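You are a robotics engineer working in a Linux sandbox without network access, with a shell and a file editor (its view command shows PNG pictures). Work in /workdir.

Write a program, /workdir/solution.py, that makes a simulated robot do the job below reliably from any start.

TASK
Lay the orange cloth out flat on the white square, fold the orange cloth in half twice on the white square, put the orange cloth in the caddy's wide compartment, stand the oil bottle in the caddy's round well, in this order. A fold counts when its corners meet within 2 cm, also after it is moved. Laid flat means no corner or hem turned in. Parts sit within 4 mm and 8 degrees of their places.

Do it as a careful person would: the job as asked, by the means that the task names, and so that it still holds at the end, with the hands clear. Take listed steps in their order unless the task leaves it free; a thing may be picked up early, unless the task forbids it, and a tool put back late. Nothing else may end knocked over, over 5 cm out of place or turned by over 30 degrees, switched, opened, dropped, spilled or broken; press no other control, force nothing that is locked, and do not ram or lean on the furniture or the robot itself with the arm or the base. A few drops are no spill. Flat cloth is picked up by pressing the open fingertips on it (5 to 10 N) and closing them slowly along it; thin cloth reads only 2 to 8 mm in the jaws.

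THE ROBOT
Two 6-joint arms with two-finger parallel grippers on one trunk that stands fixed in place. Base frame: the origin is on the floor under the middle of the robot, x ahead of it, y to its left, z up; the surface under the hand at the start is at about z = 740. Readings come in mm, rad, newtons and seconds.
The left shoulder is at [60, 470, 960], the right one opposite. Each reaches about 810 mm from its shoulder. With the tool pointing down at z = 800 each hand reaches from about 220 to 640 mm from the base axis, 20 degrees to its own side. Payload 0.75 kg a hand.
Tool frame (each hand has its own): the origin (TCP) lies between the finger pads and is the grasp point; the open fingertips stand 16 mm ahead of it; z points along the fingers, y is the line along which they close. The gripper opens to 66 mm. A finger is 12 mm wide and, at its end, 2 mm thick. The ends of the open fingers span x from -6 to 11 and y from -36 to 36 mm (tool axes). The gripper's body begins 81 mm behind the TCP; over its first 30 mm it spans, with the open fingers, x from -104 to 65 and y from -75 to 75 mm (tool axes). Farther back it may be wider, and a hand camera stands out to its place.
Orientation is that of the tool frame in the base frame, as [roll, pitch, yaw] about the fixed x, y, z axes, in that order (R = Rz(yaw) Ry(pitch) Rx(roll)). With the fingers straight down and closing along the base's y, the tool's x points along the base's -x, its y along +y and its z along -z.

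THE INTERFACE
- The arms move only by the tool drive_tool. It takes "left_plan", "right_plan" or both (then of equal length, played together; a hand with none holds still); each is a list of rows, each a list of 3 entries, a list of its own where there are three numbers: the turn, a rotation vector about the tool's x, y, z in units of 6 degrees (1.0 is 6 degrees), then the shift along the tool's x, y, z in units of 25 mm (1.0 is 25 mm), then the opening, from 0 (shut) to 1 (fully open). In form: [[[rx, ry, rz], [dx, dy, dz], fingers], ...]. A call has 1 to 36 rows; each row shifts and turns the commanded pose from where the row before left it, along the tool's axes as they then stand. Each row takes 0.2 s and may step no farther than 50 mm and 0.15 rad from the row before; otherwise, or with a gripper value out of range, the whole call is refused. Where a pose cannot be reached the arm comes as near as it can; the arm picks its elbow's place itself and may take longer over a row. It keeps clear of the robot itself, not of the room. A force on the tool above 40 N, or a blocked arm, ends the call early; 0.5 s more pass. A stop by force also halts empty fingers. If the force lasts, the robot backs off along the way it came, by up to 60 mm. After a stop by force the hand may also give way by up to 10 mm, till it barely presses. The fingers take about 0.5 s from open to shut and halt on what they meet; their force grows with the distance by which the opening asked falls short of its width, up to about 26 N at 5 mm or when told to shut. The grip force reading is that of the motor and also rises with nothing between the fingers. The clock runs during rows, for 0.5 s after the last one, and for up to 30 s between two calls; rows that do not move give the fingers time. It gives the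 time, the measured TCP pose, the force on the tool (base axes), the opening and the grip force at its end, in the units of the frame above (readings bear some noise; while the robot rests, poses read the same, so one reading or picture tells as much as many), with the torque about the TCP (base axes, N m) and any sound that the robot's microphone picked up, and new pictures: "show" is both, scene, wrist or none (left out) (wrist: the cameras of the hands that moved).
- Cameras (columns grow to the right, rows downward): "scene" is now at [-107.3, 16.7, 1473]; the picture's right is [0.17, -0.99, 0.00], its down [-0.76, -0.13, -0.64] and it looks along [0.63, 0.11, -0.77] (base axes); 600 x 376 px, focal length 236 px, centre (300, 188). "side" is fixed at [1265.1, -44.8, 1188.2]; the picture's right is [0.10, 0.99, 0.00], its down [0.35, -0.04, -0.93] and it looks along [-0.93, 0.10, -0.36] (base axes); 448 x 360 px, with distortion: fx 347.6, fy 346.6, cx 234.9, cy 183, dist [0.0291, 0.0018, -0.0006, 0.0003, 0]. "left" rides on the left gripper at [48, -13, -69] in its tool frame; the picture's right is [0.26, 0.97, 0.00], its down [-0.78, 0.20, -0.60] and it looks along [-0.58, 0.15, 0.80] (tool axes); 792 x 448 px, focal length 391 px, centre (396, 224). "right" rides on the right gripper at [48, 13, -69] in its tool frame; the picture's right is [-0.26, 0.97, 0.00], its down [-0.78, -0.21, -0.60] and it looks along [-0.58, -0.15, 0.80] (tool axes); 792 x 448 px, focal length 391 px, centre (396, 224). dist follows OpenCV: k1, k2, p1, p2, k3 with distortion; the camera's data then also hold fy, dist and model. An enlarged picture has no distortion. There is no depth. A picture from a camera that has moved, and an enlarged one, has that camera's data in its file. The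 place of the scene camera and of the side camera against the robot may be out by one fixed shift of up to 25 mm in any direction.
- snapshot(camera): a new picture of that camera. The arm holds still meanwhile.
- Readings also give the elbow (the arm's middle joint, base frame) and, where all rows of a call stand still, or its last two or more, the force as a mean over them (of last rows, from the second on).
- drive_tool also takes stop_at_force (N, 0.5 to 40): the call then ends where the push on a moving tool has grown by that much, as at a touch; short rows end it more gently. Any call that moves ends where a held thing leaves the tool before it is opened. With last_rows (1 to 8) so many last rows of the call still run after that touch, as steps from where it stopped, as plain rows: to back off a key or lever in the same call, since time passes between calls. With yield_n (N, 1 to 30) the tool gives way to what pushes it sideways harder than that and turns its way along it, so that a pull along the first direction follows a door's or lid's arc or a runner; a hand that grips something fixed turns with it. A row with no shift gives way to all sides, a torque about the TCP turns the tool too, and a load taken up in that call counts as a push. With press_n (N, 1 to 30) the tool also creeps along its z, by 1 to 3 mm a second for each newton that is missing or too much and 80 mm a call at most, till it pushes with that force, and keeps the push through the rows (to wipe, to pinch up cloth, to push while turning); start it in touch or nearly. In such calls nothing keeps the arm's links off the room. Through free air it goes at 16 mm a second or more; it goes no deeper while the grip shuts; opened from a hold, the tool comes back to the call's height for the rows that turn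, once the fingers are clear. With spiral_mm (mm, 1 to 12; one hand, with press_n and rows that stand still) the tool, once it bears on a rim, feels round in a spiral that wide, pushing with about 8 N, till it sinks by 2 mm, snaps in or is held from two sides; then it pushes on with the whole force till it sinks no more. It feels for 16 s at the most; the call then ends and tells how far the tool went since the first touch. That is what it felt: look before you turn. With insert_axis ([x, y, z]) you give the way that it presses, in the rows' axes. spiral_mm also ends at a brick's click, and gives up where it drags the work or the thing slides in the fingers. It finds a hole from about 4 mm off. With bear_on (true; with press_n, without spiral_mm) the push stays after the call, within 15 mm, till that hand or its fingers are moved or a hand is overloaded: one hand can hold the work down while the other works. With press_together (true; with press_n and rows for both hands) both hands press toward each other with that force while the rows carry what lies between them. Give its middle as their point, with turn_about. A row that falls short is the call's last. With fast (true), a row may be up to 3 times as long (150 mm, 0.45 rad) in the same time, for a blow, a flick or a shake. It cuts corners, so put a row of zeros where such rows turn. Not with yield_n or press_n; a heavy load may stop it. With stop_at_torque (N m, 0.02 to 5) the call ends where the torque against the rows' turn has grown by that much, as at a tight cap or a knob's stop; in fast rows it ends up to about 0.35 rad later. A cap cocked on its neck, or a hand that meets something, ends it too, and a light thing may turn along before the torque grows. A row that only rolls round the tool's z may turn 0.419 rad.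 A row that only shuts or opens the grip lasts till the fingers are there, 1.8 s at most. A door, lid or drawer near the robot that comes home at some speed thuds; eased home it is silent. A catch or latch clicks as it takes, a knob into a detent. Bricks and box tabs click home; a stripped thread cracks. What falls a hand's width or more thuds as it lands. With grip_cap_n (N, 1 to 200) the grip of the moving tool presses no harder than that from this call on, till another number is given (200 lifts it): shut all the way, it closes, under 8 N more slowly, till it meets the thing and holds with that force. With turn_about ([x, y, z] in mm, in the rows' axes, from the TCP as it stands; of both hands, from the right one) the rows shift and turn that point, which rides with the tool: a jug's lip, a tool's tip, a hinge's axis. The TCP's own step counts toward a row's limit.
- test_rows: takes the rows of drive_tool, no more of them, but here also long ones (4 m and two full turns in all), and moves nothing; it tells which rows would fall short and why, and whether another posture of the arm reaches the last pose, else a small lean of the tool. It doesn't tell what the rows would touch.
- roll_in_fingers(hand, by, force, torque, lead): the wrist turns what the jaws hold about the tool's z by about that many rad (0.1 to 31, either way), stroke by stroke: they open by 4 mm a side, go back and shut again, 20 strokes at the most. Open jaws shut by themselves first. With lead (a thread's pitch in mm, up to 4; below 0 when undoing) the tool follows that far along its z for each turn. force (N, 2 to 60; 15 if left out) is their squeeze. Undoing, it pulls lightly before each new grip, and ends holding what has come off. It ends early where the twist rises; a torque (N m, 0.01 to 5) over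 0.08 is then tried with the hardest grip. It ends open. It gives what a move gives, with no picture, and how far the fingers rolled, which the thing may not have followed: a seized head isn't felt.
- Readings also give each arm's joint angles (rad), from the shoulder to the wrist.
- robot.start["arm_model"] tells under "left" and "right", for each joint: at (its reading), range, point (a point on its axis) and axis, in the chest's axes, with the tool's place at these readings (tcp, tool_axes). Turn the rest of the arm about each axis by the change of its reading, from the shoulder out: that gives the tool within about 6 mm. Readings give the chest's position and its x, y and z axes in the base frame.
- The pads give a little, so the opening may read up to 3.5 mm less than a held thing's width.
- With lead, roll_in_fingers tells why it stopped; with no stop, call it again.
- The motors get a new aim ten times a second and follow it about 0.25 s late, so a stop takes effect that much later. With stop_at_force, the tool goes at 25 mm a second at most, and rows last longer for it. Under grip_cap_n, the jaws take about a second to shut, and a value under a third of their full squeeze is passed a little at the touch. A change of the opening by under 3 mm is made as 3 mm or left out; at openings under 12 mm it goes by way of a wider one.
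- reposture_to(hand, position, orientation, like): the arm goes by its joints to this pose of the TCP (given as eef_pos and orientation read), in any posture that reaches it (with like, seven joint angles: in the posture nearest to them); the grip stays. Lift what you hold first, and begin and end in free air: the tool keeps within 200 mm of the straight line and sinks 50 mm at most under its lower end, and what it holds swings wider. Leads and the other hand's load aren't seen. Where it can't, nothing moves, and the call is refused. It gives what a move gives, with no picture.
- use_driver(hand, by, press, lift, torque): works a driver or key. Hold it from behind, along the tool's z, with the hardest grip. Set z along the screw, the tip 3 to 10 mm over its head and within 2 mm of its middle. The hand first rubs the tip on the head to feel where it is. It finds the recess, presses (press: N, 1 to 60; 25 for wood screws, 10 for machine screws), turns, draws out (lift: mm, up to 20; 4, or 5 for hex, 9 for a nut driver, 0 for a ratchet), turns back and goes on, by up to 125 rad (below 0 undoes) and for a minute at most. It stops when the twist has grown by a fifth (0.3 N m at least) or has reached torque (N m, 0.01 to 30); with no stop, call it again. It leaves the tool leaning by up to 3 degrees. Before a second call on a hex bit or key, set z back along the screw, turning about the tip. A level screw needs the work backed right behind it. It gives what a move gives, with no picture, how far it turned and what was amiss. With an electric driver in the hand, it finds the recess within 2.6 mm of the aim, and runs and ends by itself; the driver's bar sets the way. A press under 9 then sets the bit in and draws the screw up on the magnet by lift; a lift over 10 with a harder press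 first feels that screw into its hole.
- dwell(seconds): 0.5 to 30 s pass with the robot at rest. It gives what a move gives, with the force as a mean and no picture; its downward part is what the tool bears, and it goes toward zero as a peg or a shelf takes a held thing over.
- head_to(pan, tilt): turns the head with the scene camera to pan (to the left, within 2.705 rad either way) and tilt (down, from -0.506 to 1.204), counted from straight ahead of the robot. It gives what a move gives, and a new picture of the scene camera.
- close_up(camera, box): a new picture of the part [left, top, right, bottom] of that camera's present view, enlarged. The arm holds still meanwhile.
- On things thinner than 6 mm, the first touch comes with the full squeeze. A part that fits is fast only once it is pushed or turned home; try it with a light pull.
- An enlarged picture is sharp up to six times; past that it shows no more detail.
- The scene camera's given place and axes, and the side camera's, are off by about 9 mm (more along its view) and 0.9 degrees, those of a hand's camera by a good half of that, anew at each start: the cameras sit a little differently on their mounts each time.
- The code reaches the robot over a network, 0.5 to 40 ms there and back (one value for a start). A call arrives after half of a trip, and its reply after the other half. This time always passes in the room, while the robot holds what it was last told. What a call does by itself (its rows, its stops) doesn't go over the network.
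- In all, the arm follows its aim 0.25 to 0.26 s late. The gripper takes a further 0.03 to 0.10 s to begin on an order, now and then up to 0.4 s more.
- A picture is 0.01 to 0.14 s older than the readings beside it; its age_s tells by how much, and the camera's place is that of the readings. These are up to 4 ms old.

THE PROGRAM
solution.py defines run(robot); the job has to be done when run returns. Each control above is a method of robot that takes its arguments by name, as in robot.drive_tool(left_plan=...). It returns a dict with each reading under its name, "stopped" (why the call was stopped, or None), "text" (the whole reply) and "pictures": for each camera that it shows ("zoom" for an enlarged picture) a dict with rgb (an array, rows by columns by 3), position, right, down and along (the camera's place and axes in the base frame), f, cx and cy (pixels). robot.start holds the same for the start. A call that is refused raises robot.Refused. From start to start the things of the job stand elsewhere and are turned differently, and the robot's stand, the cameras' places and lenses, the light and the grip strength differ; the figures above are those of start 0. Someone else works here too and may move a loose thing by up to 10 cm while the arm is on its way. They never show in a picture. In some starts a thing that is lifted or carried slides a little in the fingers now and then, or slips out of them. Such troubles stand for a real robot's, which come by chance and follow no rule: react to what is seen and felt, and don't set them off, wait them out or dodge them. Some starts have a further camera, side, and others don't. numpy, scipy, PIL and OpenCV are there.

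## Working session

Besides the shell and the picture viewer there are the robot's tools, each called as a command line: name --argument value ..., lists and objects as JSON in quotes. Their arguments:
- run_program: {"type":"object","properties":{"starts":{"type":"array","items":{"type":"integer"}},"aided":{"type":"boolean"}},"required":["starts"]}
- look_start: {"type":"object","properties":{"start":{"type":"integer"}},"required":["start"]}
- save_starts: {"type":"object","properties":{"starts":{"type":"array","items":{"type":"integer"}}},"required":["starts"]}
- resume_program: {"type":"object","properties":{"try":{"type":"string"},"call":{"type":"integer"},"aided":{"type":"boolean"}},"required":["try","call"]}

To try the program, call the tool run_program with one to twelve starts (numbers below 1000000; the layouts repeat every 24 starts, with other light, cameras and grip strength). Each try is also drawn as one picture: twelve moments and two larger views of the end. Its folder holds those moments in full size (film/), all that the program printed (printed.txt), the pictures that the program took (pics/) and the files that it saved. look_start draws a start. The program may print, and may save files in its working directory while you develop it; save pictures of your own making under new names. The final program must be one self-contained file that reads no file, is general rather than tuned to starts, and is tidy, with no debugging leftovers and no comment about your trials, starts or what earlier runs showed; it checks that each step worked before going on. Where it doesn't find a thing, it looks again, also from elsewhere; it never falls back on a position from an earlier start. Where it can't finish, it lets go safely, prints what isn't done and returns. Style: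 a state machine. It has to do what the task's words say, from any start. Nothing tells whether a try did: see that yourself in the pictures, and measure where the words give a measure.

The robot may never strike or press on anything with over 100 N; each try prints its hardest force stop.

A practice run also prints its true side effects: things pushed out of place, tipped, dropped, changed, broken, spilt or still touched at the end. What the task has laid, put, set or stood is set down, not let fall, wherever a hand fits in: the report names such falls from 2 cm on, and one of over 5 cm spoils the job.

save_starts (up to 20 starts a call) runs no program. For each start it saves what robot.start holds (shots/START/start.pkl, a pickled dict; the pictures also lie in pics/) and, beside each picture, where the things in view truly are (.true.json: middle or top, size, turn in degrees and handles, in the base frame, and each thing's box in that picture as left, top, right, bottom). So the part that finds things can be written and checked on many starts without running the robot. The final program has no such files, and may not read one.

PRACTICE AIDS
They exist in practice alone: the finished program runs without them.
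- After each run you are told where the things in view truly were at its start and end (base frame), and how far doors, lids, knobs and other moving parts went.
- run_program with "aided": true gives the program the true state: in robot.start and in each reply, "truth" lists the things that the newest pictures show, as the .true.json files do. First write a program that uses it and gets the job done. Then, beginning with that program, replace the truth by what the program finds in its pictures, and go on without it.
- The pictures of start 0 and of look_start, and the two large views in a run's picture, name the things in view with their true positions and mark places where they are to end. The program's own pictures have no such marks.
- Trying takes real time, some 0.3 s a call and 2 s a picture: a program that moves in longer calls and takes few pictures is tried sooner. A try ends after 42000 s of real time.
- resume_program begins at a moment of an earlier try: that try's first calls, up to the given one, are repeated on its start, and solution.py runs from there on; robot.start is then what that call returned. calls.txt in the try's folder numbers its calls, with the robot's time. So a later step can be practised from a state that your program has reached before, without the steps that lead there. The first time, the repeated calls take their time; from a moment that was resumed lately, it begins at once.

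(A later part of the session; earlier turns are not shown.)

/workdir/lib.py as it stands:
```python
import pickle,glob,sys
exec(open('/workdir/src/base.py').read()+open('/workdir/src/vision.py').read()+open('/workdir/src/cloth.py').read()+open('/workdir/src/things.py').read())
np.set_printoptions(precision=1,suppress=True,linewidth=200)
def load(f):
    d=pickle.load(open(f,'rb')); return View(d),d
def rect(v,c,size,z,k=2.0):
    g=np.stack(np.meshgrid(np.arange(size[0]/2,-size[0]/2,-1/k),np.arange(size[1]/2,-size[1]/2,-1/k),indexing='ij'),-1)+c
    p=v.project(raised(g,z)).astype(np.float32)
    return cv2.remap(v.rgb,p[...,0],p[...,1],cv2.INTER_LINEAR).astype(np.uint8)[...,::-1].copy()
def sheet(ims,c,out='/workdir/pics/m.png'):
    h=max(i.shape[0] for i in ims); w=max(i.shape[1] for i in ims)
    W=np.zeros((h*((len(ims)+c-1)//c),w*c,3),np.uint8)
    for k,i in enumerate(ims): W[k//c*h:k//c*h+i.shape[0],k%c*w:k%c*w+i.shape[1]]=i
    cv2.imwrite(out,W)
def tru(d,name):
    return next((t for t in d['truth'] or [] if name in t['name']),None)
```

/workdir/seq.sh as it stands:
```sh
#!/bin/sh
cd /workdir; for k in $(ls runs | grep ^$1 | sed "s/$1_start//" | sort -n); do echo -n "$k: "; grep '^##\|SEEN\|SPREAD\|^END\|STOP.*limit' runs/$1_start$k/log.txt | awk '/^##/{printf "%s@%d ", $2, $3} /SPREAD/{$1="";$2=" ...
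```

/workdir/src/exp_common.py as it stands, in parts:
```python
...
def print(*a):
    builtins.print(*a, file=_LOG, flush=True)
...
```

```bash
cd /workdir; ./seq.sh 062 | grep '^[0-9][0-9]:' | cut -c1-900; cat zs.sh zz.py | head -60
```

```text
72: tip@19 t drop_anchor@37 tip@39 tip@63 t drop_anchor@81 tip@83 t apex@117 TOW hem@148 AWAY hem@163 tip@163 tip@190 t apex@223 TOW tip@254 t drop_anchor@273 tip@275 t apex@309 TOW tip@340 t apex@376 TOW hem@406 TOW smooth@426 fold_once@445 fold_twice@461 [10,18,297,306,311,320] pat_corner@474 quarter@488 [13,20,21,24,26,36] check@488 SEEN27 shake_out@495 t END
73: tip@20 t apex@54 drop_anchor@56 tip@58 t apex@93 TOW smooth@120 smooth@139 hem@152 TOW smooth@177 hem@195 AWAY smooth@215 fold_once@223 fold_twice@240 [6,13,306,310,311,315] pat_corner@251 quarter@266 [3,9,10,12,13,14] check@266 SEEN20 spine@273 quarter@284 [3,9,9,11,13,13] check@288 SEEN20 spine@295 stow_cloth@305 stowed@314 [2,10,10,10,11,12] [2,10,10,10,11,12] bottle@323 carry_bottle@336 insert_bottle@348 leave_bottle@354 bottle@357 END
74: tip@18 t apex@57 TOW hem@100 TOW hem@118 TOW hem@136 AWAY hem@155 hem@170 AWAY smooth@191 tug@208 fold_once@218 fold_twice@234 [11,12,288,291,292,295] pat_corner@246 quarter@261 [5,7,9,14,17,18] check@261 SEEN26 shake_out@268 t drop_anchor@283 tip@285 t drop_anchor@302 tip@305 t drop_anchor@321 tip@323 t drop_anchor@340 tip@342 t apex@378 TOW tip@416 t drop_anchor@434 tip@436 t apex@475 TOW hem@493 AWAY smooth@514 END
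75: tip@19 t drop_anchor@38 tip@40 tip@55 t apex@89 TOW smooth@114 tug@133 fold_once@141 fold_twice@159 [6,8,310,312,314,316] pat_corner@171 quarter@186 [3,4,7,9,11,13] check@186 SEEN5 spine@193 quarter@205 [4,4,6,9,10,13] check@209 SEEN5 spine@215 stow_cloth@226 stowed@235 [3,3,4,5,7,9] [3,3,4,5,7,9] bottle@244 carry_bottle@257 insert_bottle@268 leave_bottle@275 bottle@279 END
76: tip@19 t drop_anchor@38 tip@40 t apex@74 TOW hem@116 TOW tip@139 t apex@174 TOW hem@206 hem@222 tip@222 t drop_anchor@240 tip@242 t apex@276 TOW hem@310 tip@310 t apex@346 TOW hem@369 TOW tip@392 t apex@427 drop_anchor@428 tip@430 t apex@467 TOW hem@500 tip@500 t END
77: tip@20 tip@37 t drop_anchor@55 tip@57 t apex@91 TOW tip@107 t apex@148 TOW tip@179 fetch@181 tip@193 tip@217 t apex@250 TOW smooth@286 tug@296 hem@306 AWAY smooth@327 fold_once@336 fold_twice@353 [10,11,291,293,294,296] pat_corner@365 quarter@381 [4,7,7,9,9,9] check@381 SEEN16 spine@387 stow_cloth@398 stowed@407 [4,6,7,7,7,9] [4,6,7,7,7,9] bottle@415 carry_bottle@428 insert_bottle@438 leave_bottle@445 bottle@448 END
78: tip@19 t apex@54 apex@68 TOW smooth@93 smooth@111 fold_once@123 fold_twice@141 [9,14,289,289,294,294] pat_corner@152 quarter@167 [5,6,7,9,10,15] check@167 SEEN26 shake_out@174 t drop_anchor@194 tip@196 t drop_anchor@214 tip@216 tip@229 t drop_anchor@248 tip@250 t apex@283 TOW smooth@310 smooth@329 hem@337 AWAY smooth@361 fold_once@379 fold_twice@396 [9,20,305,309,314,318] pat_corner@408 quarter@423 [4,14,15,15,18,27] check@423 SEEN36 shake_out@429 t drop_anchor@445 tip@447 t apex@482 TOW END
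79: tip@20 tip@34 t apex@68 TOW hem@101 TOW smooth@121 hem@139 AWAY smooth@158 fold_once@176 fold_twice@192 [5,14,308,311,313,316] pat_corner@204 quarter@218 [5,10,11,13,16,19] check@218 SEEN26 shake_out@225 t apex@257 TOW hem@288 AWAY smooth@311 tug@328 fold_once@338 fold_twice@354 [6,18,303,306,310,313] pat_corner@366 quarter@381 [3,8,8,9,9,10] check@381 SEEN11 spine@388 stow_cloth@398 stowed@407 [3,4,4,6,8,9] [3,4,4,6,8,9] bottle@415 carry_bottle@428 insert_bottle@439 leave_bottle@445 bottle@448 END
80: tip@19 t drop_anchor@39 tip@41 t apex@75 drop_anchor@80 tip@82 t apex@117 TOW hem@147 TOW hem@161 AWAY smooth@183 tug@201 fold_once@211 fold_twice@228 [12,25,299,306,317,325] pat_corner@240 quarter@255 [19,19,20,23,25,33] check@255 SEEN38 shake_out@262 t drop_anchor@278 tip@280 t drop_anchor@298 tip@300 t apex@336 TOW hem@370 TOW smooth@391 smooth@410 hem@423 AWAY smooth@443 smooth@462 hem@474 AWAY smooth@494 tug@513 END
81: tip@19 t apex@54 TOW hem@70 AWAY smooth@92 fold_once@100 fold_twice@118 [15,39,304,318,318,333] pat_corner@129 quarter@145 [7,21,26,37,39,52] check@145 SEEN33 shake_out@151 t drop_anchor@166 tip@169 t drop_anchor@187 tip@189 tip@206 t drop_anchor@225 tip@228 t apex@261 TOW tip@303 t apex@337 TOW hem@368 TOW smooth@393 tug@411 smooth@421 fold_once@429 fold_twice@444 [12,21,274,286,293,305] pat_corner@456 quarter@471 [10,11,12,17,25,30] check@471 SEEN33 shake_out@478 t drop_anchor@494 tip@496 t drop_anchor@513 tip@515 END
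82: tip@17 t apex@52 TOW smooth@74 smooth@92 tug@105 hem@116 AWAY smooth@136 smooth@154 hem@164 AWAY smooth@186 hem@203 AWAY smooth@223 tug@232 fold_once@241 fold_twice@259 [18,46,267,284,306,323] pat_corner@271 quarter@286 [14,16,18,24,27,27] check@286 SEEN29 shake_out@293 t drop_anchor@308 tip@311 t drop_anchor@328 tip@330 t apex@363 drop_anchor@365 tip@368 t apex@412 TOW tip@437 t apex@471 TOW tip@493 t drop_anchor@512 tip@514 END
83: tip@20 t apex@54 TOW smooth@77 smooth@96 hem@114 AWAY smooth@138 fold_once@155 fold_twice@171 [5,61,257,259,293,296] pat_corner@183 quarter@198 [6,13,16,61,61,62] check@198 SEEN21 spine@205 quarter@217 [5,12,15,61,61,61] check@221 SEEN21 spine@228 quarter@240 [6,12,16,61,61,61] check@244 SEEN16 spine@251 quarter@263 [6,12,15,60,60,61] check@267 SEEN21 spine@274 stow_cloth@284 stowed@294 [5,6,14,14,14,16] [5,6,14,14,14,16] bottle@303 carry_bottle@317 insert_bottle@330 leave_bottle@336 bottle@344 END
#!/bin/sh
cd /workdir; python3 - "$@" <<'P'
from lib import *
import os
ims=[]; W=int(os.environ.get('W',450))
for r in sys.argv[1:]:
  for f in sorted(glob.glob(f'runs/{r}*/a*{os.environ.get("P","_z")}*.jpg')):
    i=cv2.imread(f); q=min(W/i.shape[1],.66*W/i.shape[0]); i=cv2.resize(i,None,fx=q,fy=q,interpolation=cv2.INTER_AREA); cv2.putText(i,f[5:8]+f[14:].replace('/',' ')[:-4],(2,12),0,.45,(255,0,0),1); ims.append(i)
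sheet(ims,min(len(ims),1800//W))
P
# zz.py RUN_START first last [cols W]: montage of an unaided run's zoom pictures
import sys,glob,cv2,numpy as np,json
D=f'/workdir/runs/{sys.argv[1]}/pics/'; a,b=int(sys.argv[2]),int(sys.argv[3]); cols=int(sys.argv[4]) if len(sys.argv)>4 else 5; W=int(sys.argv[5]) if len(sys.argv)>5 else 360
fs=sorted(glob.glob(D+'*_zoom.png')); ns=[int(f[-12:-9]) for f in fs]; ims=[]
for f,n in zip(fs,ns):
    if a<=n<=b and (n-1 in ns) and (n-2 not in ns or n-3 in ns):
        im=cv2.imread(f); im=cv2.resize(im,(W,W*376//600),interpolation=cv2.INTER_AREA); cv2.putText(im,str(n),(4,16),0,.55,(255,0,0),2); ims.append(im)
while len(ims)%cols: ims.append(ims[0]*0)
cv2.imwrite('/workdir/pics/m.png',np.vstack([np.hstack(ims[i:i+cols]) for i in range(0,len(ims),cols)]))
```

```bash
cd /workdir; ls runs/062_start76/a*.jpg | wc -l; P="" W=300 ./zs.sh 062_start76
```

```text
56
```

View /workdir/pics/m.png

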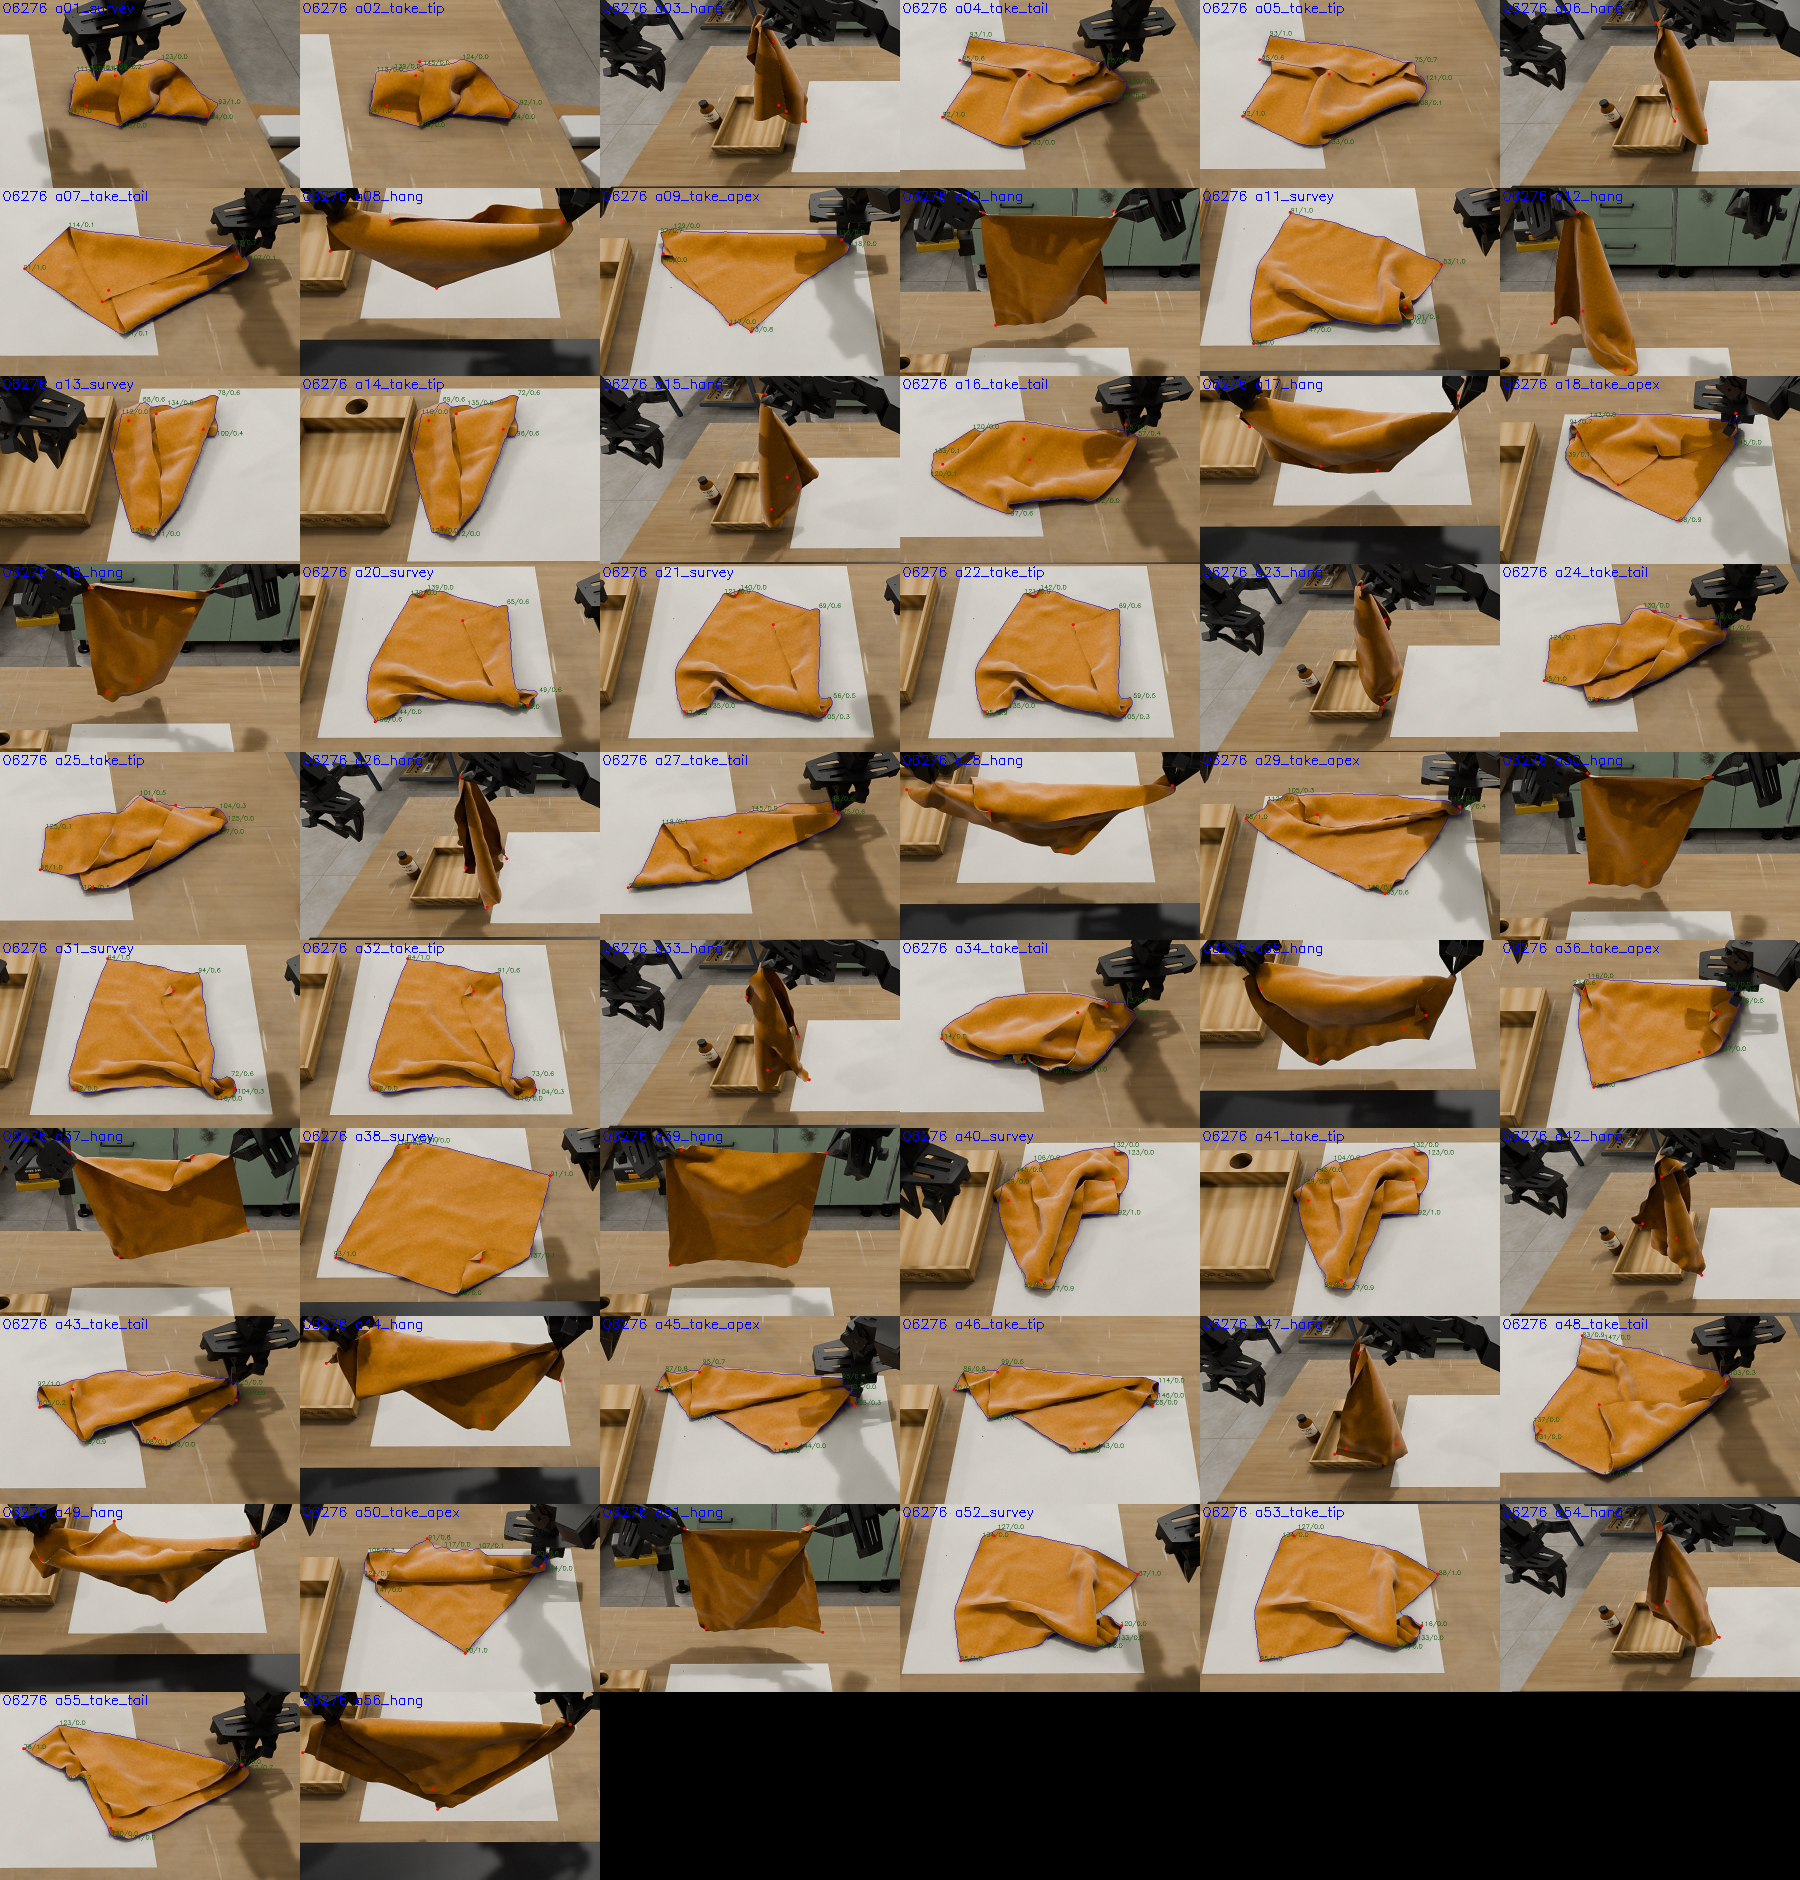

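```bash
cd /workdir; awk '/^LOOK 9 /,/^LOOK 14 /' runs/062_start76/log.txt | cut -c1-250; echo ...; awk '/^LOOK 20 /,/^LOOK 22 /' runs/062_start76/log.txt | cut -c1-250; echo ...;  awk '/^LOOK 31 /,/^LOOK 32 /' runs/062_start76/log.txt | cut -c1-250; echo ...; awk '/^LOOK 38 /,/^LOOK 40 /' runs/062_start76/log.txt | cut -c1-250; grep -m1 STATE runs/062_start76/log.txt | cut -c1-60
```

```text
LOOK 9 take_apex area 0.53 [[407, 20, 741], [564, 179, 755], [419, 54, 743], [605, -140, 748]] (0.48, 767.0) real 628
  PINCH [('l', [422.0, 20.0], 'yaw -1.49 tilt 0.27 askew 0.00 op 30', 0)]
  pinch<logged_pinch       t=79.5 | l [421.4  13.  754.4] lag[-1.2  0.4 -0.5] F[ 0 -1  3] w30.4
  press_on<shut_on         t=80.9 | l [420.5  12.8 742.6] lag[-2.   0.3 -0.2] F[-7  8 12] w30.2
  shut_on<pinch            t=82.9 | l [430.   11.2 742.5] lag[-7.5 -2.5  1.1] F[-9  9 14] w2.3
## lay_toward 82.9 call 56
  lay<lay_open             t=83.8 | l [434.7   7.9 781.7] lag[-1.3  2.  -3.3] F[ 0  0 -7] w2.1 | r [ 600.3 -142.6  783.1] lag[-1.   1.2 -1.9] F[19 13 -6] w2.5
  lay<lay_open             t=88.0 | l [ 667.8  123.2 1067.4] lag[-3.8 -4.4  4.4] F[ 20 -10   4] w2.1 | r [ 669.6 -123.6 1068.6] lag[-2.   3.9  5.6] F[17  9  2] w2.5
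LOOK 10 hang None [[673, 131, 1066], [669, 139, 787], [694, -123, 834], [676, -117, 1068]] (0.15, 1072.0) real 741
   hand->corners {'left': [9, 281, 342, 242], 'right': [253, 384, 236, 9]}
  put_down<lay             t=101.3 | l [308.  125.8 772.5] lag[-2.5 -1.7  0.5] F[ 0 -2  3] w2.1 | r [ 309.1 -126.3  773.6] lag[-1.5  1.2  1.6] F[1 2 2] w2.5
  slip_off<lay_open        t=112.7 | l [289.  141.  831.3] lag[-2.1  2.9  1. ] F[ 4 -5 -6] w30.2 | r [ 289.9 -139.2  832.3] lag[-1.1 -1.1  2. ] F[ 3  4 -4] w30.4
## survey 112.7 call 63
LOOK 11 survey area 0.66 [[262, 114, 741], [540, 73, 741], [413, -206, 741], [320, -130, 752]] (0.66, 778.0) real 922
## take_hem 116.7 call 66
  PINCH [('l', [529.0, 65.0], 'yaw -1.16 tilt 0.23 askew 0.00 op 30', 0), ('r', [414.0, -198.0], 'yaw 0.24 tilt 0.07 askew 0.00 op 30', 4)]
  pinch<logged_pinch       t=119.3 | l [532.7  59.7 757.5] lag[0.6 0.6 3. ] F[0 0 4] w30.2 | r [ 416.  -196.3  753.9] lag[-2.2  1.1  0.7] F[0 0 4] w30.4
  press_on<shut_on         t=120.5 | l [529.8  60.9 742.9] lag[-2.3  1.8  0.3] F[-8  7 10] w30.2 | r [ 415.2 -197.2  741.7] lag[-3.1  0.2  0.5] F[0 0 9] w30.6
  shut_on<pinch            t=122.5 | l [521.7  57.6 742.7] lag[3.4 4.5 1. ] F[ 14 -10   9] w2.1 | r [ 411.8 -191.4  741.5] lag[-3.  -8.6  1. ] F[-6 -8 13] w1.9
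## lay_toward 122.5 call 69
  STOP drive_tool stopped in row 2 (right hand): the held thing left the tool; the commanded pose is now the measured one []
  lay<lay_open             t=125.4 | l [515.2  51.5 784.5] lag[ 0.7 -0.3  1.5] F[ 9 -7 -1] w2.1 | r [ 410.2 -186.3  785.2] lag[-0.3 -0.2 -0.1] F[-1 -1 -2] w0.8
  lay<lay_open             t=129.4 | l [ 671.8  138.6 1066.4] lag[0.3 0.6 3.4] F[19 -8  2] w1.9 | r [ 671.4 -139.3 1067.9] lag[-0.2 -1.3  4.9] F[ 4  3 -2] w0.8
LOOK 12 hang None [[652, 238, 807], [681, 144, 1064], [691, 170, 811], [565, 66, 741]] (0.2, 1077.0) real 1007
   hand->corners {'left': [278, 12, 258, 350], 'right': [458, 282, 401, 399]}
  put_down<lay             t=133.4 | l [310.  136.7 770.9] lag[-0.6 -1.3 -1.1] F[ 1 -1  2] w1.9 | r [ 309.8 -138.   773.3] lag[-0.7 -0.   1.3] F[1 1 3] w0.8
  slip_off<lay_open        t=135.2 | l [292.9 147.5 830.8] lag[ 1.6 -0.8  0.3] F[ 4 -8 -6] w29.6 | r [ 292.  -147.4  829. ] lag[ 0.7  0.9 -1.5] F[ 4  7 -7] w29.8
## survey 135.2 call 76
LOOK 13 survey area 0.44 [[550, 211, 741], [308, 150, 759], [560, 158, 750], [527, 66, 741]] (0.43, 781.0) real 1062
## take_tip 139.2 call 79
LOOK 14 take_tip area 0.44 [[550, 211, 741], [308, 150, 759], [560, 158, 750], [527, 66, 741]] (0.43, 781.0) real 1067
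...
LOOK 20 survey area 0.60 [[286, 112, 742], [306, -130, 757], [492, -29, 742], [550, 47, 749]] (0.6, 775.0) real 1667
## take_hem 206.4 call 116
  PINCH [('l', [301.0, 106.0], 'yaw -1.85 tilt 0.28 askew 0.00 op 30', 0), ('r', [337.0, -143.0], 'yaw 0.29 tilt 0.02 askew 0.00 op 30', 41)]
  pinch<logged_pinch       t=210.0 | l [297.  101.2 756.4] lag[-1.6  2.6  1.4] F[ 2 -1  4] w30.0 | r [ 340.5 -142.4  754.2] lag[0.6 0.1 1.5] F[2 2 2] w30.2
  press_on<shut_on         t=211.2 | l [297.  101.2 742.8] lag[-1.6  2.6 -0.2] F[ 1  0 11] w29.8 | r [ 340.4 -142.6  742.3] lag[ 0.5 -0.1  1.7] F[ 3  5 13] w30.2
  shut_on<pinch            t=213.2 | l [307.1  96.5 742.6] lag[-5.9  2.   1. ] F[-7  8 16] w1.7 | r [ 338.  -135.5  742.2] lag[ 2.4 -7.4  1.1] F[-4 -8 16] w0.0
  pinch<logged_pinch       t=214.5 | r [ 337.4 -135.6  754.9] lag[-0.2 -0.8 -1.8] F[ 7  8 -6] w40.1
  press_on<shut_on         t=215.6 | r [ 337.4 -135.8  741.9] lag[-0.2 -1.   1.3] F[-3 -3 13] w39.9
  shut_on<pinch            t=217.6 | r [ 335.2 -122.   741.9] lag[ 3.4 -6.3  1.2] F[ -6 -10  17] w0.0
## survey 219.6 call 123
LOOK 21 survey area 0.59 [[298, 115, 753], [296, -107, 751], [482, -27, 742], [550, 44, 749]] (0.59, 770.0) real 1791
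## take_hem 222.9 call 126
## take_tip 222.9 call 126
LOOK 22 take_tip area 0.59 [[298, 115, 753], [296, -107, 751], [482, -27, 742], [550, 44, 749]] (0.59, 770.0) real 1797
...
LOOK 31 survey area 0.68 [[295, -122, 759], [303, 135, 741], [599, 104, 741], [501, -29, 754]] (0.67, 766.0) real 2437
## take_hem 310.6 call 176
## take_tip 310.6 call 176
LOOK 32 take_tip area 0.68 [[295, -122, 759], [303, 135, 741], [599, 104, 741], [501, -29, 754]] (0.67, 766.0) real 2443
...
LOOK 38 survey area 0.95 [[295, 173, 741], [543, 65, 741], [469, -214, 741], [285, -71, 753]] (0.93, 755.0) real 2828
   sheet sides [288.9 307.8 291.5 286.1] fill 0.953 gaps [48.4  2.1 10.6  3.7] cuts [57.5  2.6 11.8  2.6] wav [32.5  1.5  2.6  2.3] yaw -0.36 mid [-65.2 -24.4]
## take_hem 369.8 call 210
  PINCH [('l', [543.0, 78.0], 'yaw -0.73 tilt 0.22 askew 0.00 op 30', 25), ('r', [465.0, -205.0], 'yaw 0.44 tilt 0.04 askew 0.00 op 30', 0)]
  pinch<logged_pinch       t=372.4 | l [544.6  74.5 750. ] lag[-4.   0.9 -4.5] F[-13  10   3] w30.0 | r [ 467.6 -204.2  754.4] lag[-0.5 -1.   1.6] F[1 1 3] w30.6
  press_on<shut_on         t=373.5 | l [546.9  72.8 742.4] lag[-1.6 -0.8 -0.1] F[ 1  0 11] w30.0 | r [ 467.1 -204.9  741.4] lag[-1.  -1.6  0.6] F[ 0  1 12] w30.6
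  shut_on<pinch            t=375.5 | l [541.2  66.2 742.4] lag[2.7 3.8 1.2] F[12 -9 11] w3.0 | r [ 463.9 -197.1  741.2] lag[ 2.2 -7.5  1. ] F[-8 -7 17] w2.3
## lay_toward 375.5 call 213
  lay<lay_open             t=376.6 | l [537.4  57.  784.8] lag[-1.5 -1.5 -0.2] F[ 4 -4 -8] w2.5 | r [ 465.2 -190.9  782.7] lag[-1.  -1.4 -2.3] F[ 0  1 -7] w2.1
  lay<lay_open             t=380.3 | l [ 672.5  140.6 1064.9] lag[0.9 1.9 1.9] F[16 -7  1] w2.5 | r [ 671.4 -139.4 1063.8] lag[-0.2 -0.7  0.8] F[23  9  4] w2.1
LOOK 39 hang None [[642, 193, 809], [675, 134, 1068], [671, -140, 1064], [681, -87, 796]] (0.14, 1080.0) real 2897
   hand->corners {'left': [262, 10, 282, 354], 'right': [418, 272, 3, 273]}
  STOP drive_tool stopped in row 7 (right hand): the held thing left the tool; the commanded pose is now the measured one []
  put_down<lay             t=386.8 | l [311.7 138.1 773. ] lag[ 1.1 -0.6  1. ] F[ 1 -1  2] w2.5 | r [ 309.8 -135.7  773.3] lag[-0.7  3.   1.3] F[1 0 2] w0.8
  slip_off<lay_open        t=388.5 | l [292.9 147.6 831.8] lag[ 1.5 -1.4  1.2] F[ 4 -5 -6] w30.4 | r [ 290.6 -150.2  829.6] lag[-0.7 -1.2 -0.9] F[ 4  7 -6] w29.6
## survey 388.5 call 221
LOOK 40 survey area 0.52 [[487, 211, 741], [309, 126, 763], [531, 19, 749], [601, 17, 750]] (0.52, 785.0) real 2972
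STATE {'square': [451.5634709918807, 8.190221483961889], 'dS
```

```bash
cd /workdir; cat > an75.py <<'E'
import re,glob,sys,collections
for r in sys.argv[1:]:
    for D in sorted(glob.glob(f'runs/{r}_start*/')):
        L=open(D+'log.txt').read().split('\n'); t0=0; out=[]; st=''
        for l in L:
            if l.startswith('##'): st=l.split()[1]; t0=float(l.split()[2])
            m=re.match(r'  (\S+)\s+(CUT )?t=([\d.]+)',l)
            if m:
                t=float(m.group(3))
                if t-t0>8: out.append('%s:%s:%d@%d'%(st,m.group(1).split('<')[0],t-t0,t))
                t0=t
            if 'left the tool' in l: out.append('SLIP(%s,%s)@%d'%(st,'r' if 'right hand' in l else 'l',t0))
            elif 'STOP' in l and 'None' not in l: out.append('STOP(%s %s)'%(st,l[18:60]))
        if out: print(D[5:-1].replace('_start','/'),' '.join(out))
E
python3 an75.py 056 057 060 061 062; sed -n '/^class Arms/,$p' src/base.py
```

```text
056/24 SLIP(take_tail,l)@69 fold_twice:fan:10@237
056/25 SLIP(lay_away,l)@86 fold_twice:fan:10@248
056/26 SLIP(lay_away,r)@146 fold_twice:fan:10@355
056/27 fold_twice:fan:10@176
056/28 SLIP(lay_away,l)@184 fold_twice:fan:9@238
056/32 SLIP(lay_toward,l)@351
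056/33 SLIP(take_tail,l)@59 fold_twice:fan:9@312
056/34 SLIP(lay_away,l)@85 fold_twice:fan:10@369
056/36 fold_twice:fan:10@208
056/37 SLIP(lay_away,l)@85 fold_twice:fan:10@377
056/45 fold_twice:fan:10@274
056/47 fold_twice:fan:11@256
057/24 lay_toward:put_down:11@99 fold_twice:fan:10@222
057/25 SLIP(take_tail,l)@64 fold_twice:fan:10@292
057/26 lay_toward:put_down:13@79 fold_twice:fan:9@175
057/27 fold_twice:fan:9@129 pat_corner:stroke:8@139
057/28 lay_toward:put_down:13@99 lay_toward:slip_off:11@111 fold_twice:fan:9@172 pat_corner:stroke:8@182
057/32 SLIP(take_tip,r)@28 SLIP(take_tip,r)@50 lay_toward:put_down:11@140 fold_twice:fan:9@208
057/33 SLIP(lay_toward,l)@67 lay_toward:put_down:13@86 lay_toward:put_down:13@180 lay_toward:slip_off:11@191 lay_toward:put_down:11@296 SLIP(lay_away,r)@356
057/34 SLIP(lay_toward,l)@153 fold_twice:fan:10@345
057/36 fold_twice:fan:10@187 pat_corner:stroke:8@196
057/37 fold_twice:fan:10@187 pat_corner:stroke:8@196
057/45 lay_toward:put_down:11@146 SLIP(lay_away,r)@255 fold_twice:fan:10@351
057/47 fold_twice:fan:10@179
060/48 SLIP(take_tip,r)@67 lay_toward:put_down:11@150 fold_twice:fan:10@293
060/49 fold_twice:fan:10@244
060/50 SLIP(lay_toward,l)@107 lay_toward:put_down:15@123 SLIP(take_tip,r)@187 lay_toward:put_down:13@273 lay_toward:slip_off:11@285
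060/51 lay_toward:put_down:13@130 lay_toward:slip_off:11@141 fold_twice:fan:9@307
060/52 SLIP(take_tail,l)@70 SLIP(take_tip,r)@127 lay_toward:put_down:11@194 SLIP(lay_toward,l)@206 fold_twice:fan:10@271
060/53 fold_twice:fan:9@186
060/54 SLIP(lay_toward,l)@80 SLIP(take_tail,l)@114 SLIP(lay_toward,l)@166 take_apex:pinch:8@219 fold_twice:fan:10@324
060/55 lay_toward:put_down:10@82 fold_twice:fan:10@187
060/56 SLIP(take_tail,l)@67 lay_toward:put_down:11@134 lay_toward:put_down:13@205 lay_toward:slip_off:11@217 SLIP(lay_toward,l)@326 lay_toward:put_down:13@339
060/57 fold_twice:fan:9@127 pat_corner:stroke:8@137
060/58 fold_twice:fan:10@130
060/59 fold_twice:fan:10@309
061/60 fold_twice:fan:10@151 take_spine:scoop:8@202 fold_twice:fan:10@506
061/61 fold_twice:fan:10@229 take_spine:scoop:8@279 fold_twice:fan:10@400
061/62 fold_twice:fan:9@138 pat_corner:stroke:8@148 SLIP(shake_out,r)@206 fold_twice:fan:10@366 take_apex:pinch:8@512 fold_twice:fan:10@626
061/63 lay_toward:put_down:11@98 fold_twice:fan:10@203 pat_corner:stroke:8@214 lay_toward:put_down:11@326 fold_twice:fan:10@417 pat_corner:stroke:8@427
061/64 lay_toward:put_down:13@79 lay_toward:slip_off:11@91 fold_twice:fan:10@203 SLIP(shake_out,r)@271 lay_toward:put_down:13@396 lay_toward:slip_off:11@408 fold_twice:fan:10@487
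061/65 fold_twice:fan:9@192 fold_twice:fan:10@386
061/66 fold_twice:fan:10@191 take_spine:scoop:8@242 SLIP(shake_out,r)@259 fold_twice:fan:10@392 pat_corner:stroke:8@402
061/67 fold_twice:fan:10@121 fold_twice:fan:10@440
061/68 lay_toward:put_down:13@130 lay_toward:slip_off:11@142 fold_twice:fan:10@401 pat_corner:stroke:8@411
061/69 SLIP(lay_toward,r)@97 lay_toward:put_down:13@110 fold_twice:fan:9@337 SLIP(shake_out,r)@405 lay_toward:put_down:11@515 fold_twice:fan:9@576 pat_corner:stroke:8@585
061/70 lay_toward:put_down:13@136 lay_toward:slip_off:11@148 fold_twice:fan:10@268 lay_toward:put_down:13@389 lay_toward:slip_off:11@401 fold_twice:fan:9@474
061/71 SLIP(lay_toward,l)@104 fold_twice:fan:10@216 SLIP(shake_out,r)@285 SLIP(lay_toward,l)@396 fold_twice:fan:10@574
062/72 SLIP(take_tip,r)@54 lay_toward:put_down:11@142 SLIP(lay_away,l)@154 SLIP(take_tip,r)@177 lay_toward:put_down:11@248 lay_toward:put_down:11@334 lay_toward:put_down:11@400 fold_twice:fan:10@472
062/73 fold_twice:fan:9@250
062/74 lay_toward:put_down:13@85 lay_toward:slip_off:11@96 SLIP(lay_toward,r)@110 SLIP(lay_toward,r)@128 fold_twice:fan:10@245 lay_toward:put_down:13@404 SLIP(lay_toward,l)@484
062/75 fold_twice:fan:10@169
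062/76 lay_toward:put_down:13@101 lay_toward:slip_off:11@112 SLIP(lay_toward,r)@122 lay_toward:put_down:11@199 lay_toward:put_down:11@303 SLIP(lay_toward,r)@380 lay_toward:put_down:12@492
062/77 SLIP(take_tip,r)@32 SLIP(take_tail,r)@144 lay_toward:put_down:11@173 SLIP(take_tip,r)@205 lay_toward:put_down:11@279 fold_twice:fan:10@363 pat_corner:stroke:8@374
062/78 fold_twice:fan:9@150 SLIP(take_tip,r)@224 fold_twice:fan:10@406 lay_toward:put_down:13@511 lay_toward:slip_off:11@522
062/79 lay_toward:put_down:10@95 fold_twice:fan:10@202 lay_toward:put_down:10@281 fold_twice:fan:10@364
062/80 lay_toward:put_down:11@141 SLIP(lay_toward,l)@153 fold_twice:fan:10@238 lay_toward:put_down:11@363
062/81 SLIP(lay_toward,l)@62 fold_twice:fan:10@128 pat_corner:stroke:8@138 SLIP(take_tip,r)@201 lay_toward:put_down:13@288 lay_toward:slip_off:11@299 lay_toward:put_down:11@361 fold_twice:fan:10@455
062/82 fold_twice:fan:10@269 pat_corner:stroke:8@279 SLIP(lay_toward,r)@425
062/83 fold_twice:fan:10@182 STOP(leave_bottle stopped in row 2 (left hand): the force on)
class Arms:
    """Drives both hands to true poses, allowing for the joints' offsets, sag and friction."""

    def __init__(self, robot):
        self.robot = robot
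        self.last = robot.start
        self.offsets = {hand: np.zeros(6) for hand in HANDS}
        self.trend = {hand: np.zeros(6) for hand in HANDS}
        self.opening = {hand: self.width(hand) if self.width(hand) > 12 else 0.0 for hand in HANDS}
        self.sent, self.aims, self.unsure = {}, {}, set()
        for hand in HANDS:
            self.take_over(hand)

    def take_over(self, hand):
        """Rows are relative to the robot's own command; this makes that command known, as after a stop."""
        tip, axes = self.pose(hand)
        self.trend[hand] = np.zeros(6)
        for retreat in (0.0, 20.0):
            self.aims[hand] = tip + retreat * unit(SHOULDER[hand] - tip), axes
            self.sent[hand] = sent_tip, sent_axes = self.command(hand, self.aims[hand], self.trend[hand], 0.0)
            try:
                self.last = self.robot.reposture_to(
                    hand=hand, position=(sent_tip - TCP_TO_TIP * sent_axes[:, 2]).tolist(),
                    orientation=Rotation.from_matrix(sent_axes).as_euler("xyz").tolist(), like=self.last[hand + "_joint angles"])
                self.unsure.discard(hand)
                return
            except self.robot.Refused:
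                continue
        self.sent[hand], self.aims[hand] = self.reading(hand), self.pose(hand)
        self.unsure.add(hand)

    def command(self, hand, pose, trend, push):
        """What the robot has to be told for the tool to come to rest in this true pose."""
        lines = joint_lines(hand, *pose)
        return displaced(lines, -self.offsets[hand] - joint_lag(lines, *pose, trend, push), *pose)

    def reading(self, hand):
        axes = Rotation.from_euler("xyz", self.last[hand + "_orientation"]).as_matrix()
        return np.array(self.last[hand + "_eef_pos"]) + TCP_TO_TIP * axes[:, 2], axes

    def pose(self, hand):
        reading = self.reading(hand)
        return displaced(joint_lines(hand, *reading), self.offsets[hand], *reading)

    def aim(self, hand):
        return self.aims[hand]

    def miss(self, hand):
        return self.pose(hand)[0] - self.aims[hand][0]

    def width(self, hand):
        return self.last[hand + "_grip_width"]

    def rows(self, hand, track):
        """The rows for a track, the command and trend that they end with, and whether they fell behind."""
        rows, behind = [], False
        (tip, axes), before, trend = self.sent[hand], self.aims[hand], self.trend[hand]
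        for *wanted, opening, push in track:
            lines = joint_lines(hand, *wanted)
            trend = np.clip(trend + joint_turns(lines, before, wanted) / REVERSAL, -1, 1)
            if push:
                trend[1:3] = np.sign(levers(lines, wanted[0])[1:3])
            new_tip, new_axes = self.command(hand, wanted, trend, push)
            shift = axes.T @ (new_tip - TCP_TO_TIP * new_axes[:, 2] - tip + TCP_TO_TIP * axes[:, 2])
            turn = Rotation.from_matrix(axes.T @ new_axes).as_rotvec()
            behind = norm(shift) > 50.0 or norm(turn) > 0.152
            shift = shift * min(1.0, 49.5 / (norm(shift) + 1e-9)) * (norm(shift) > 0.02)
            turn = turn * min(1.0, 0.148 / (norm(turn) + 1e-9)) * (norm(turn) > 1e-4)
            rows.append([(np.degrees(turn) / 6).tolist(), (shift / 25).tolist(),
                         float(np.clip(opening / FULL_OPEN, 0, 1))])
            new_axes = axes @ spin(turn)
            tip, axes = tip + axes @ shift + TCP_TO_TIP * (new_axes[:, 2] - axes[:, 2]), new_axes
            before = wanted
        return rows, (tip, axes), trend, behind

    def play(self, tracks, through_slips=True, **options):
        """Plays a (tip, axes, opening, downward push) for each row and hand. False if something cut it short.

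        Thin cloth that settles in the jaws reads like a slip, so the caller checks whether it is really gone.
        """
        count = len(next(iter(tracks.values())))
        first, spare = 0, 3
        while first < count:
            plans = {hand: self.rows(hand, track[first:first + 36]) for hand, track in tracks.items()}
            if spare and count - first < 36 and any(plan[3] for plan in plans.values()):
                tracks = {hand: track + track[-1:] for hand, track in tracks.items()}
                count, spare = count + 1, spare - 1
                continue
            self.last = self.robot.drive_tool(**{hand + "_plan": plans[hand][0] for hand in plans}, **options)
            stopped = self.last["stopped"] or ""
            cut = bool(stopped) or "out of reach" in self.last["text"]
            for hand, (rows, end, trend, _) in plans.items():
                self.sent[hand], self.trend[hand], self.opening[hand] = end, trend, rows[-1][2] * FULL_OPEN
                self.aims[hand] = tracks[hand][first + len(rows) - 1][:2]
            for hand in HANDS if cut else ():
                self.take_over(hand)
            slip = re.search(r"row (\d+).*left the tool", stopped)
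            if cut and not (slip and through_slips):
                return False
            first += int(slip.group(1)) if slip else 36
        return True

    def move(self, paths, speed=220.0, push=0.0, **options):
        """Moves hands together through equally many waypoints (tip, axes, opening); None keeps a value."""
        now = {hand: (*self.aim(hand), self.opening[hand]) for hand in paths}
        tracks = {hand: [] for hand in paths}
        for points in zip(*paths.values()):
            goals, turns, count = {}, {}, 1.0
            for hand, point in zip(paths, points):
                tip, axes, opening = (old if new is None else new
                                      for old, new in zip(now[hand], (*point, None, None)))
                tip = tip - unit(tip - SHOULDER[hand]) * max(0.0, norm(tip - SHOULDER[hand]) - TIP_REACH)
                goals[hand] = (tip, within_reach(hand, tip, axes), opening)
                turns[hand] = swing_and_twist(hand, now[hand][:2], goals[hand][:2])
                count = max(count, norm(tip - now[hand][0]) / (0.2 * speed), norm(np.append(*turns[hand])) / 0.135)
            for share in np.linspace(0, 1, int(np.ceil(count - 1e-6)) + 1)[1:]:
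                for hand in paths:
                    tip = now[hand][0] + share * (goals[hand][0] - now[hand][0])
                    swing, twist = turns[hand]
                    axes = within_reach(hand, tip, spin(share * swing) @ now[hand][1] @ spin(share * twist * UP))
                    opening = goals[hand][2]
                    if opening > 12:
                        opening = max(12.0, now[hand][2] + share * (opening - now[hand][2]))
                    tracks[hand].append((tip, axes, opening, push))
            now = goals
        return self.play(tracks, **options)

    def rest(self, hands, rows=1, **options):
        return self.play({hand: [(*self.aim(hand), self.opening[hand], 0.0)] * rows for hand in hands}, **options)
```

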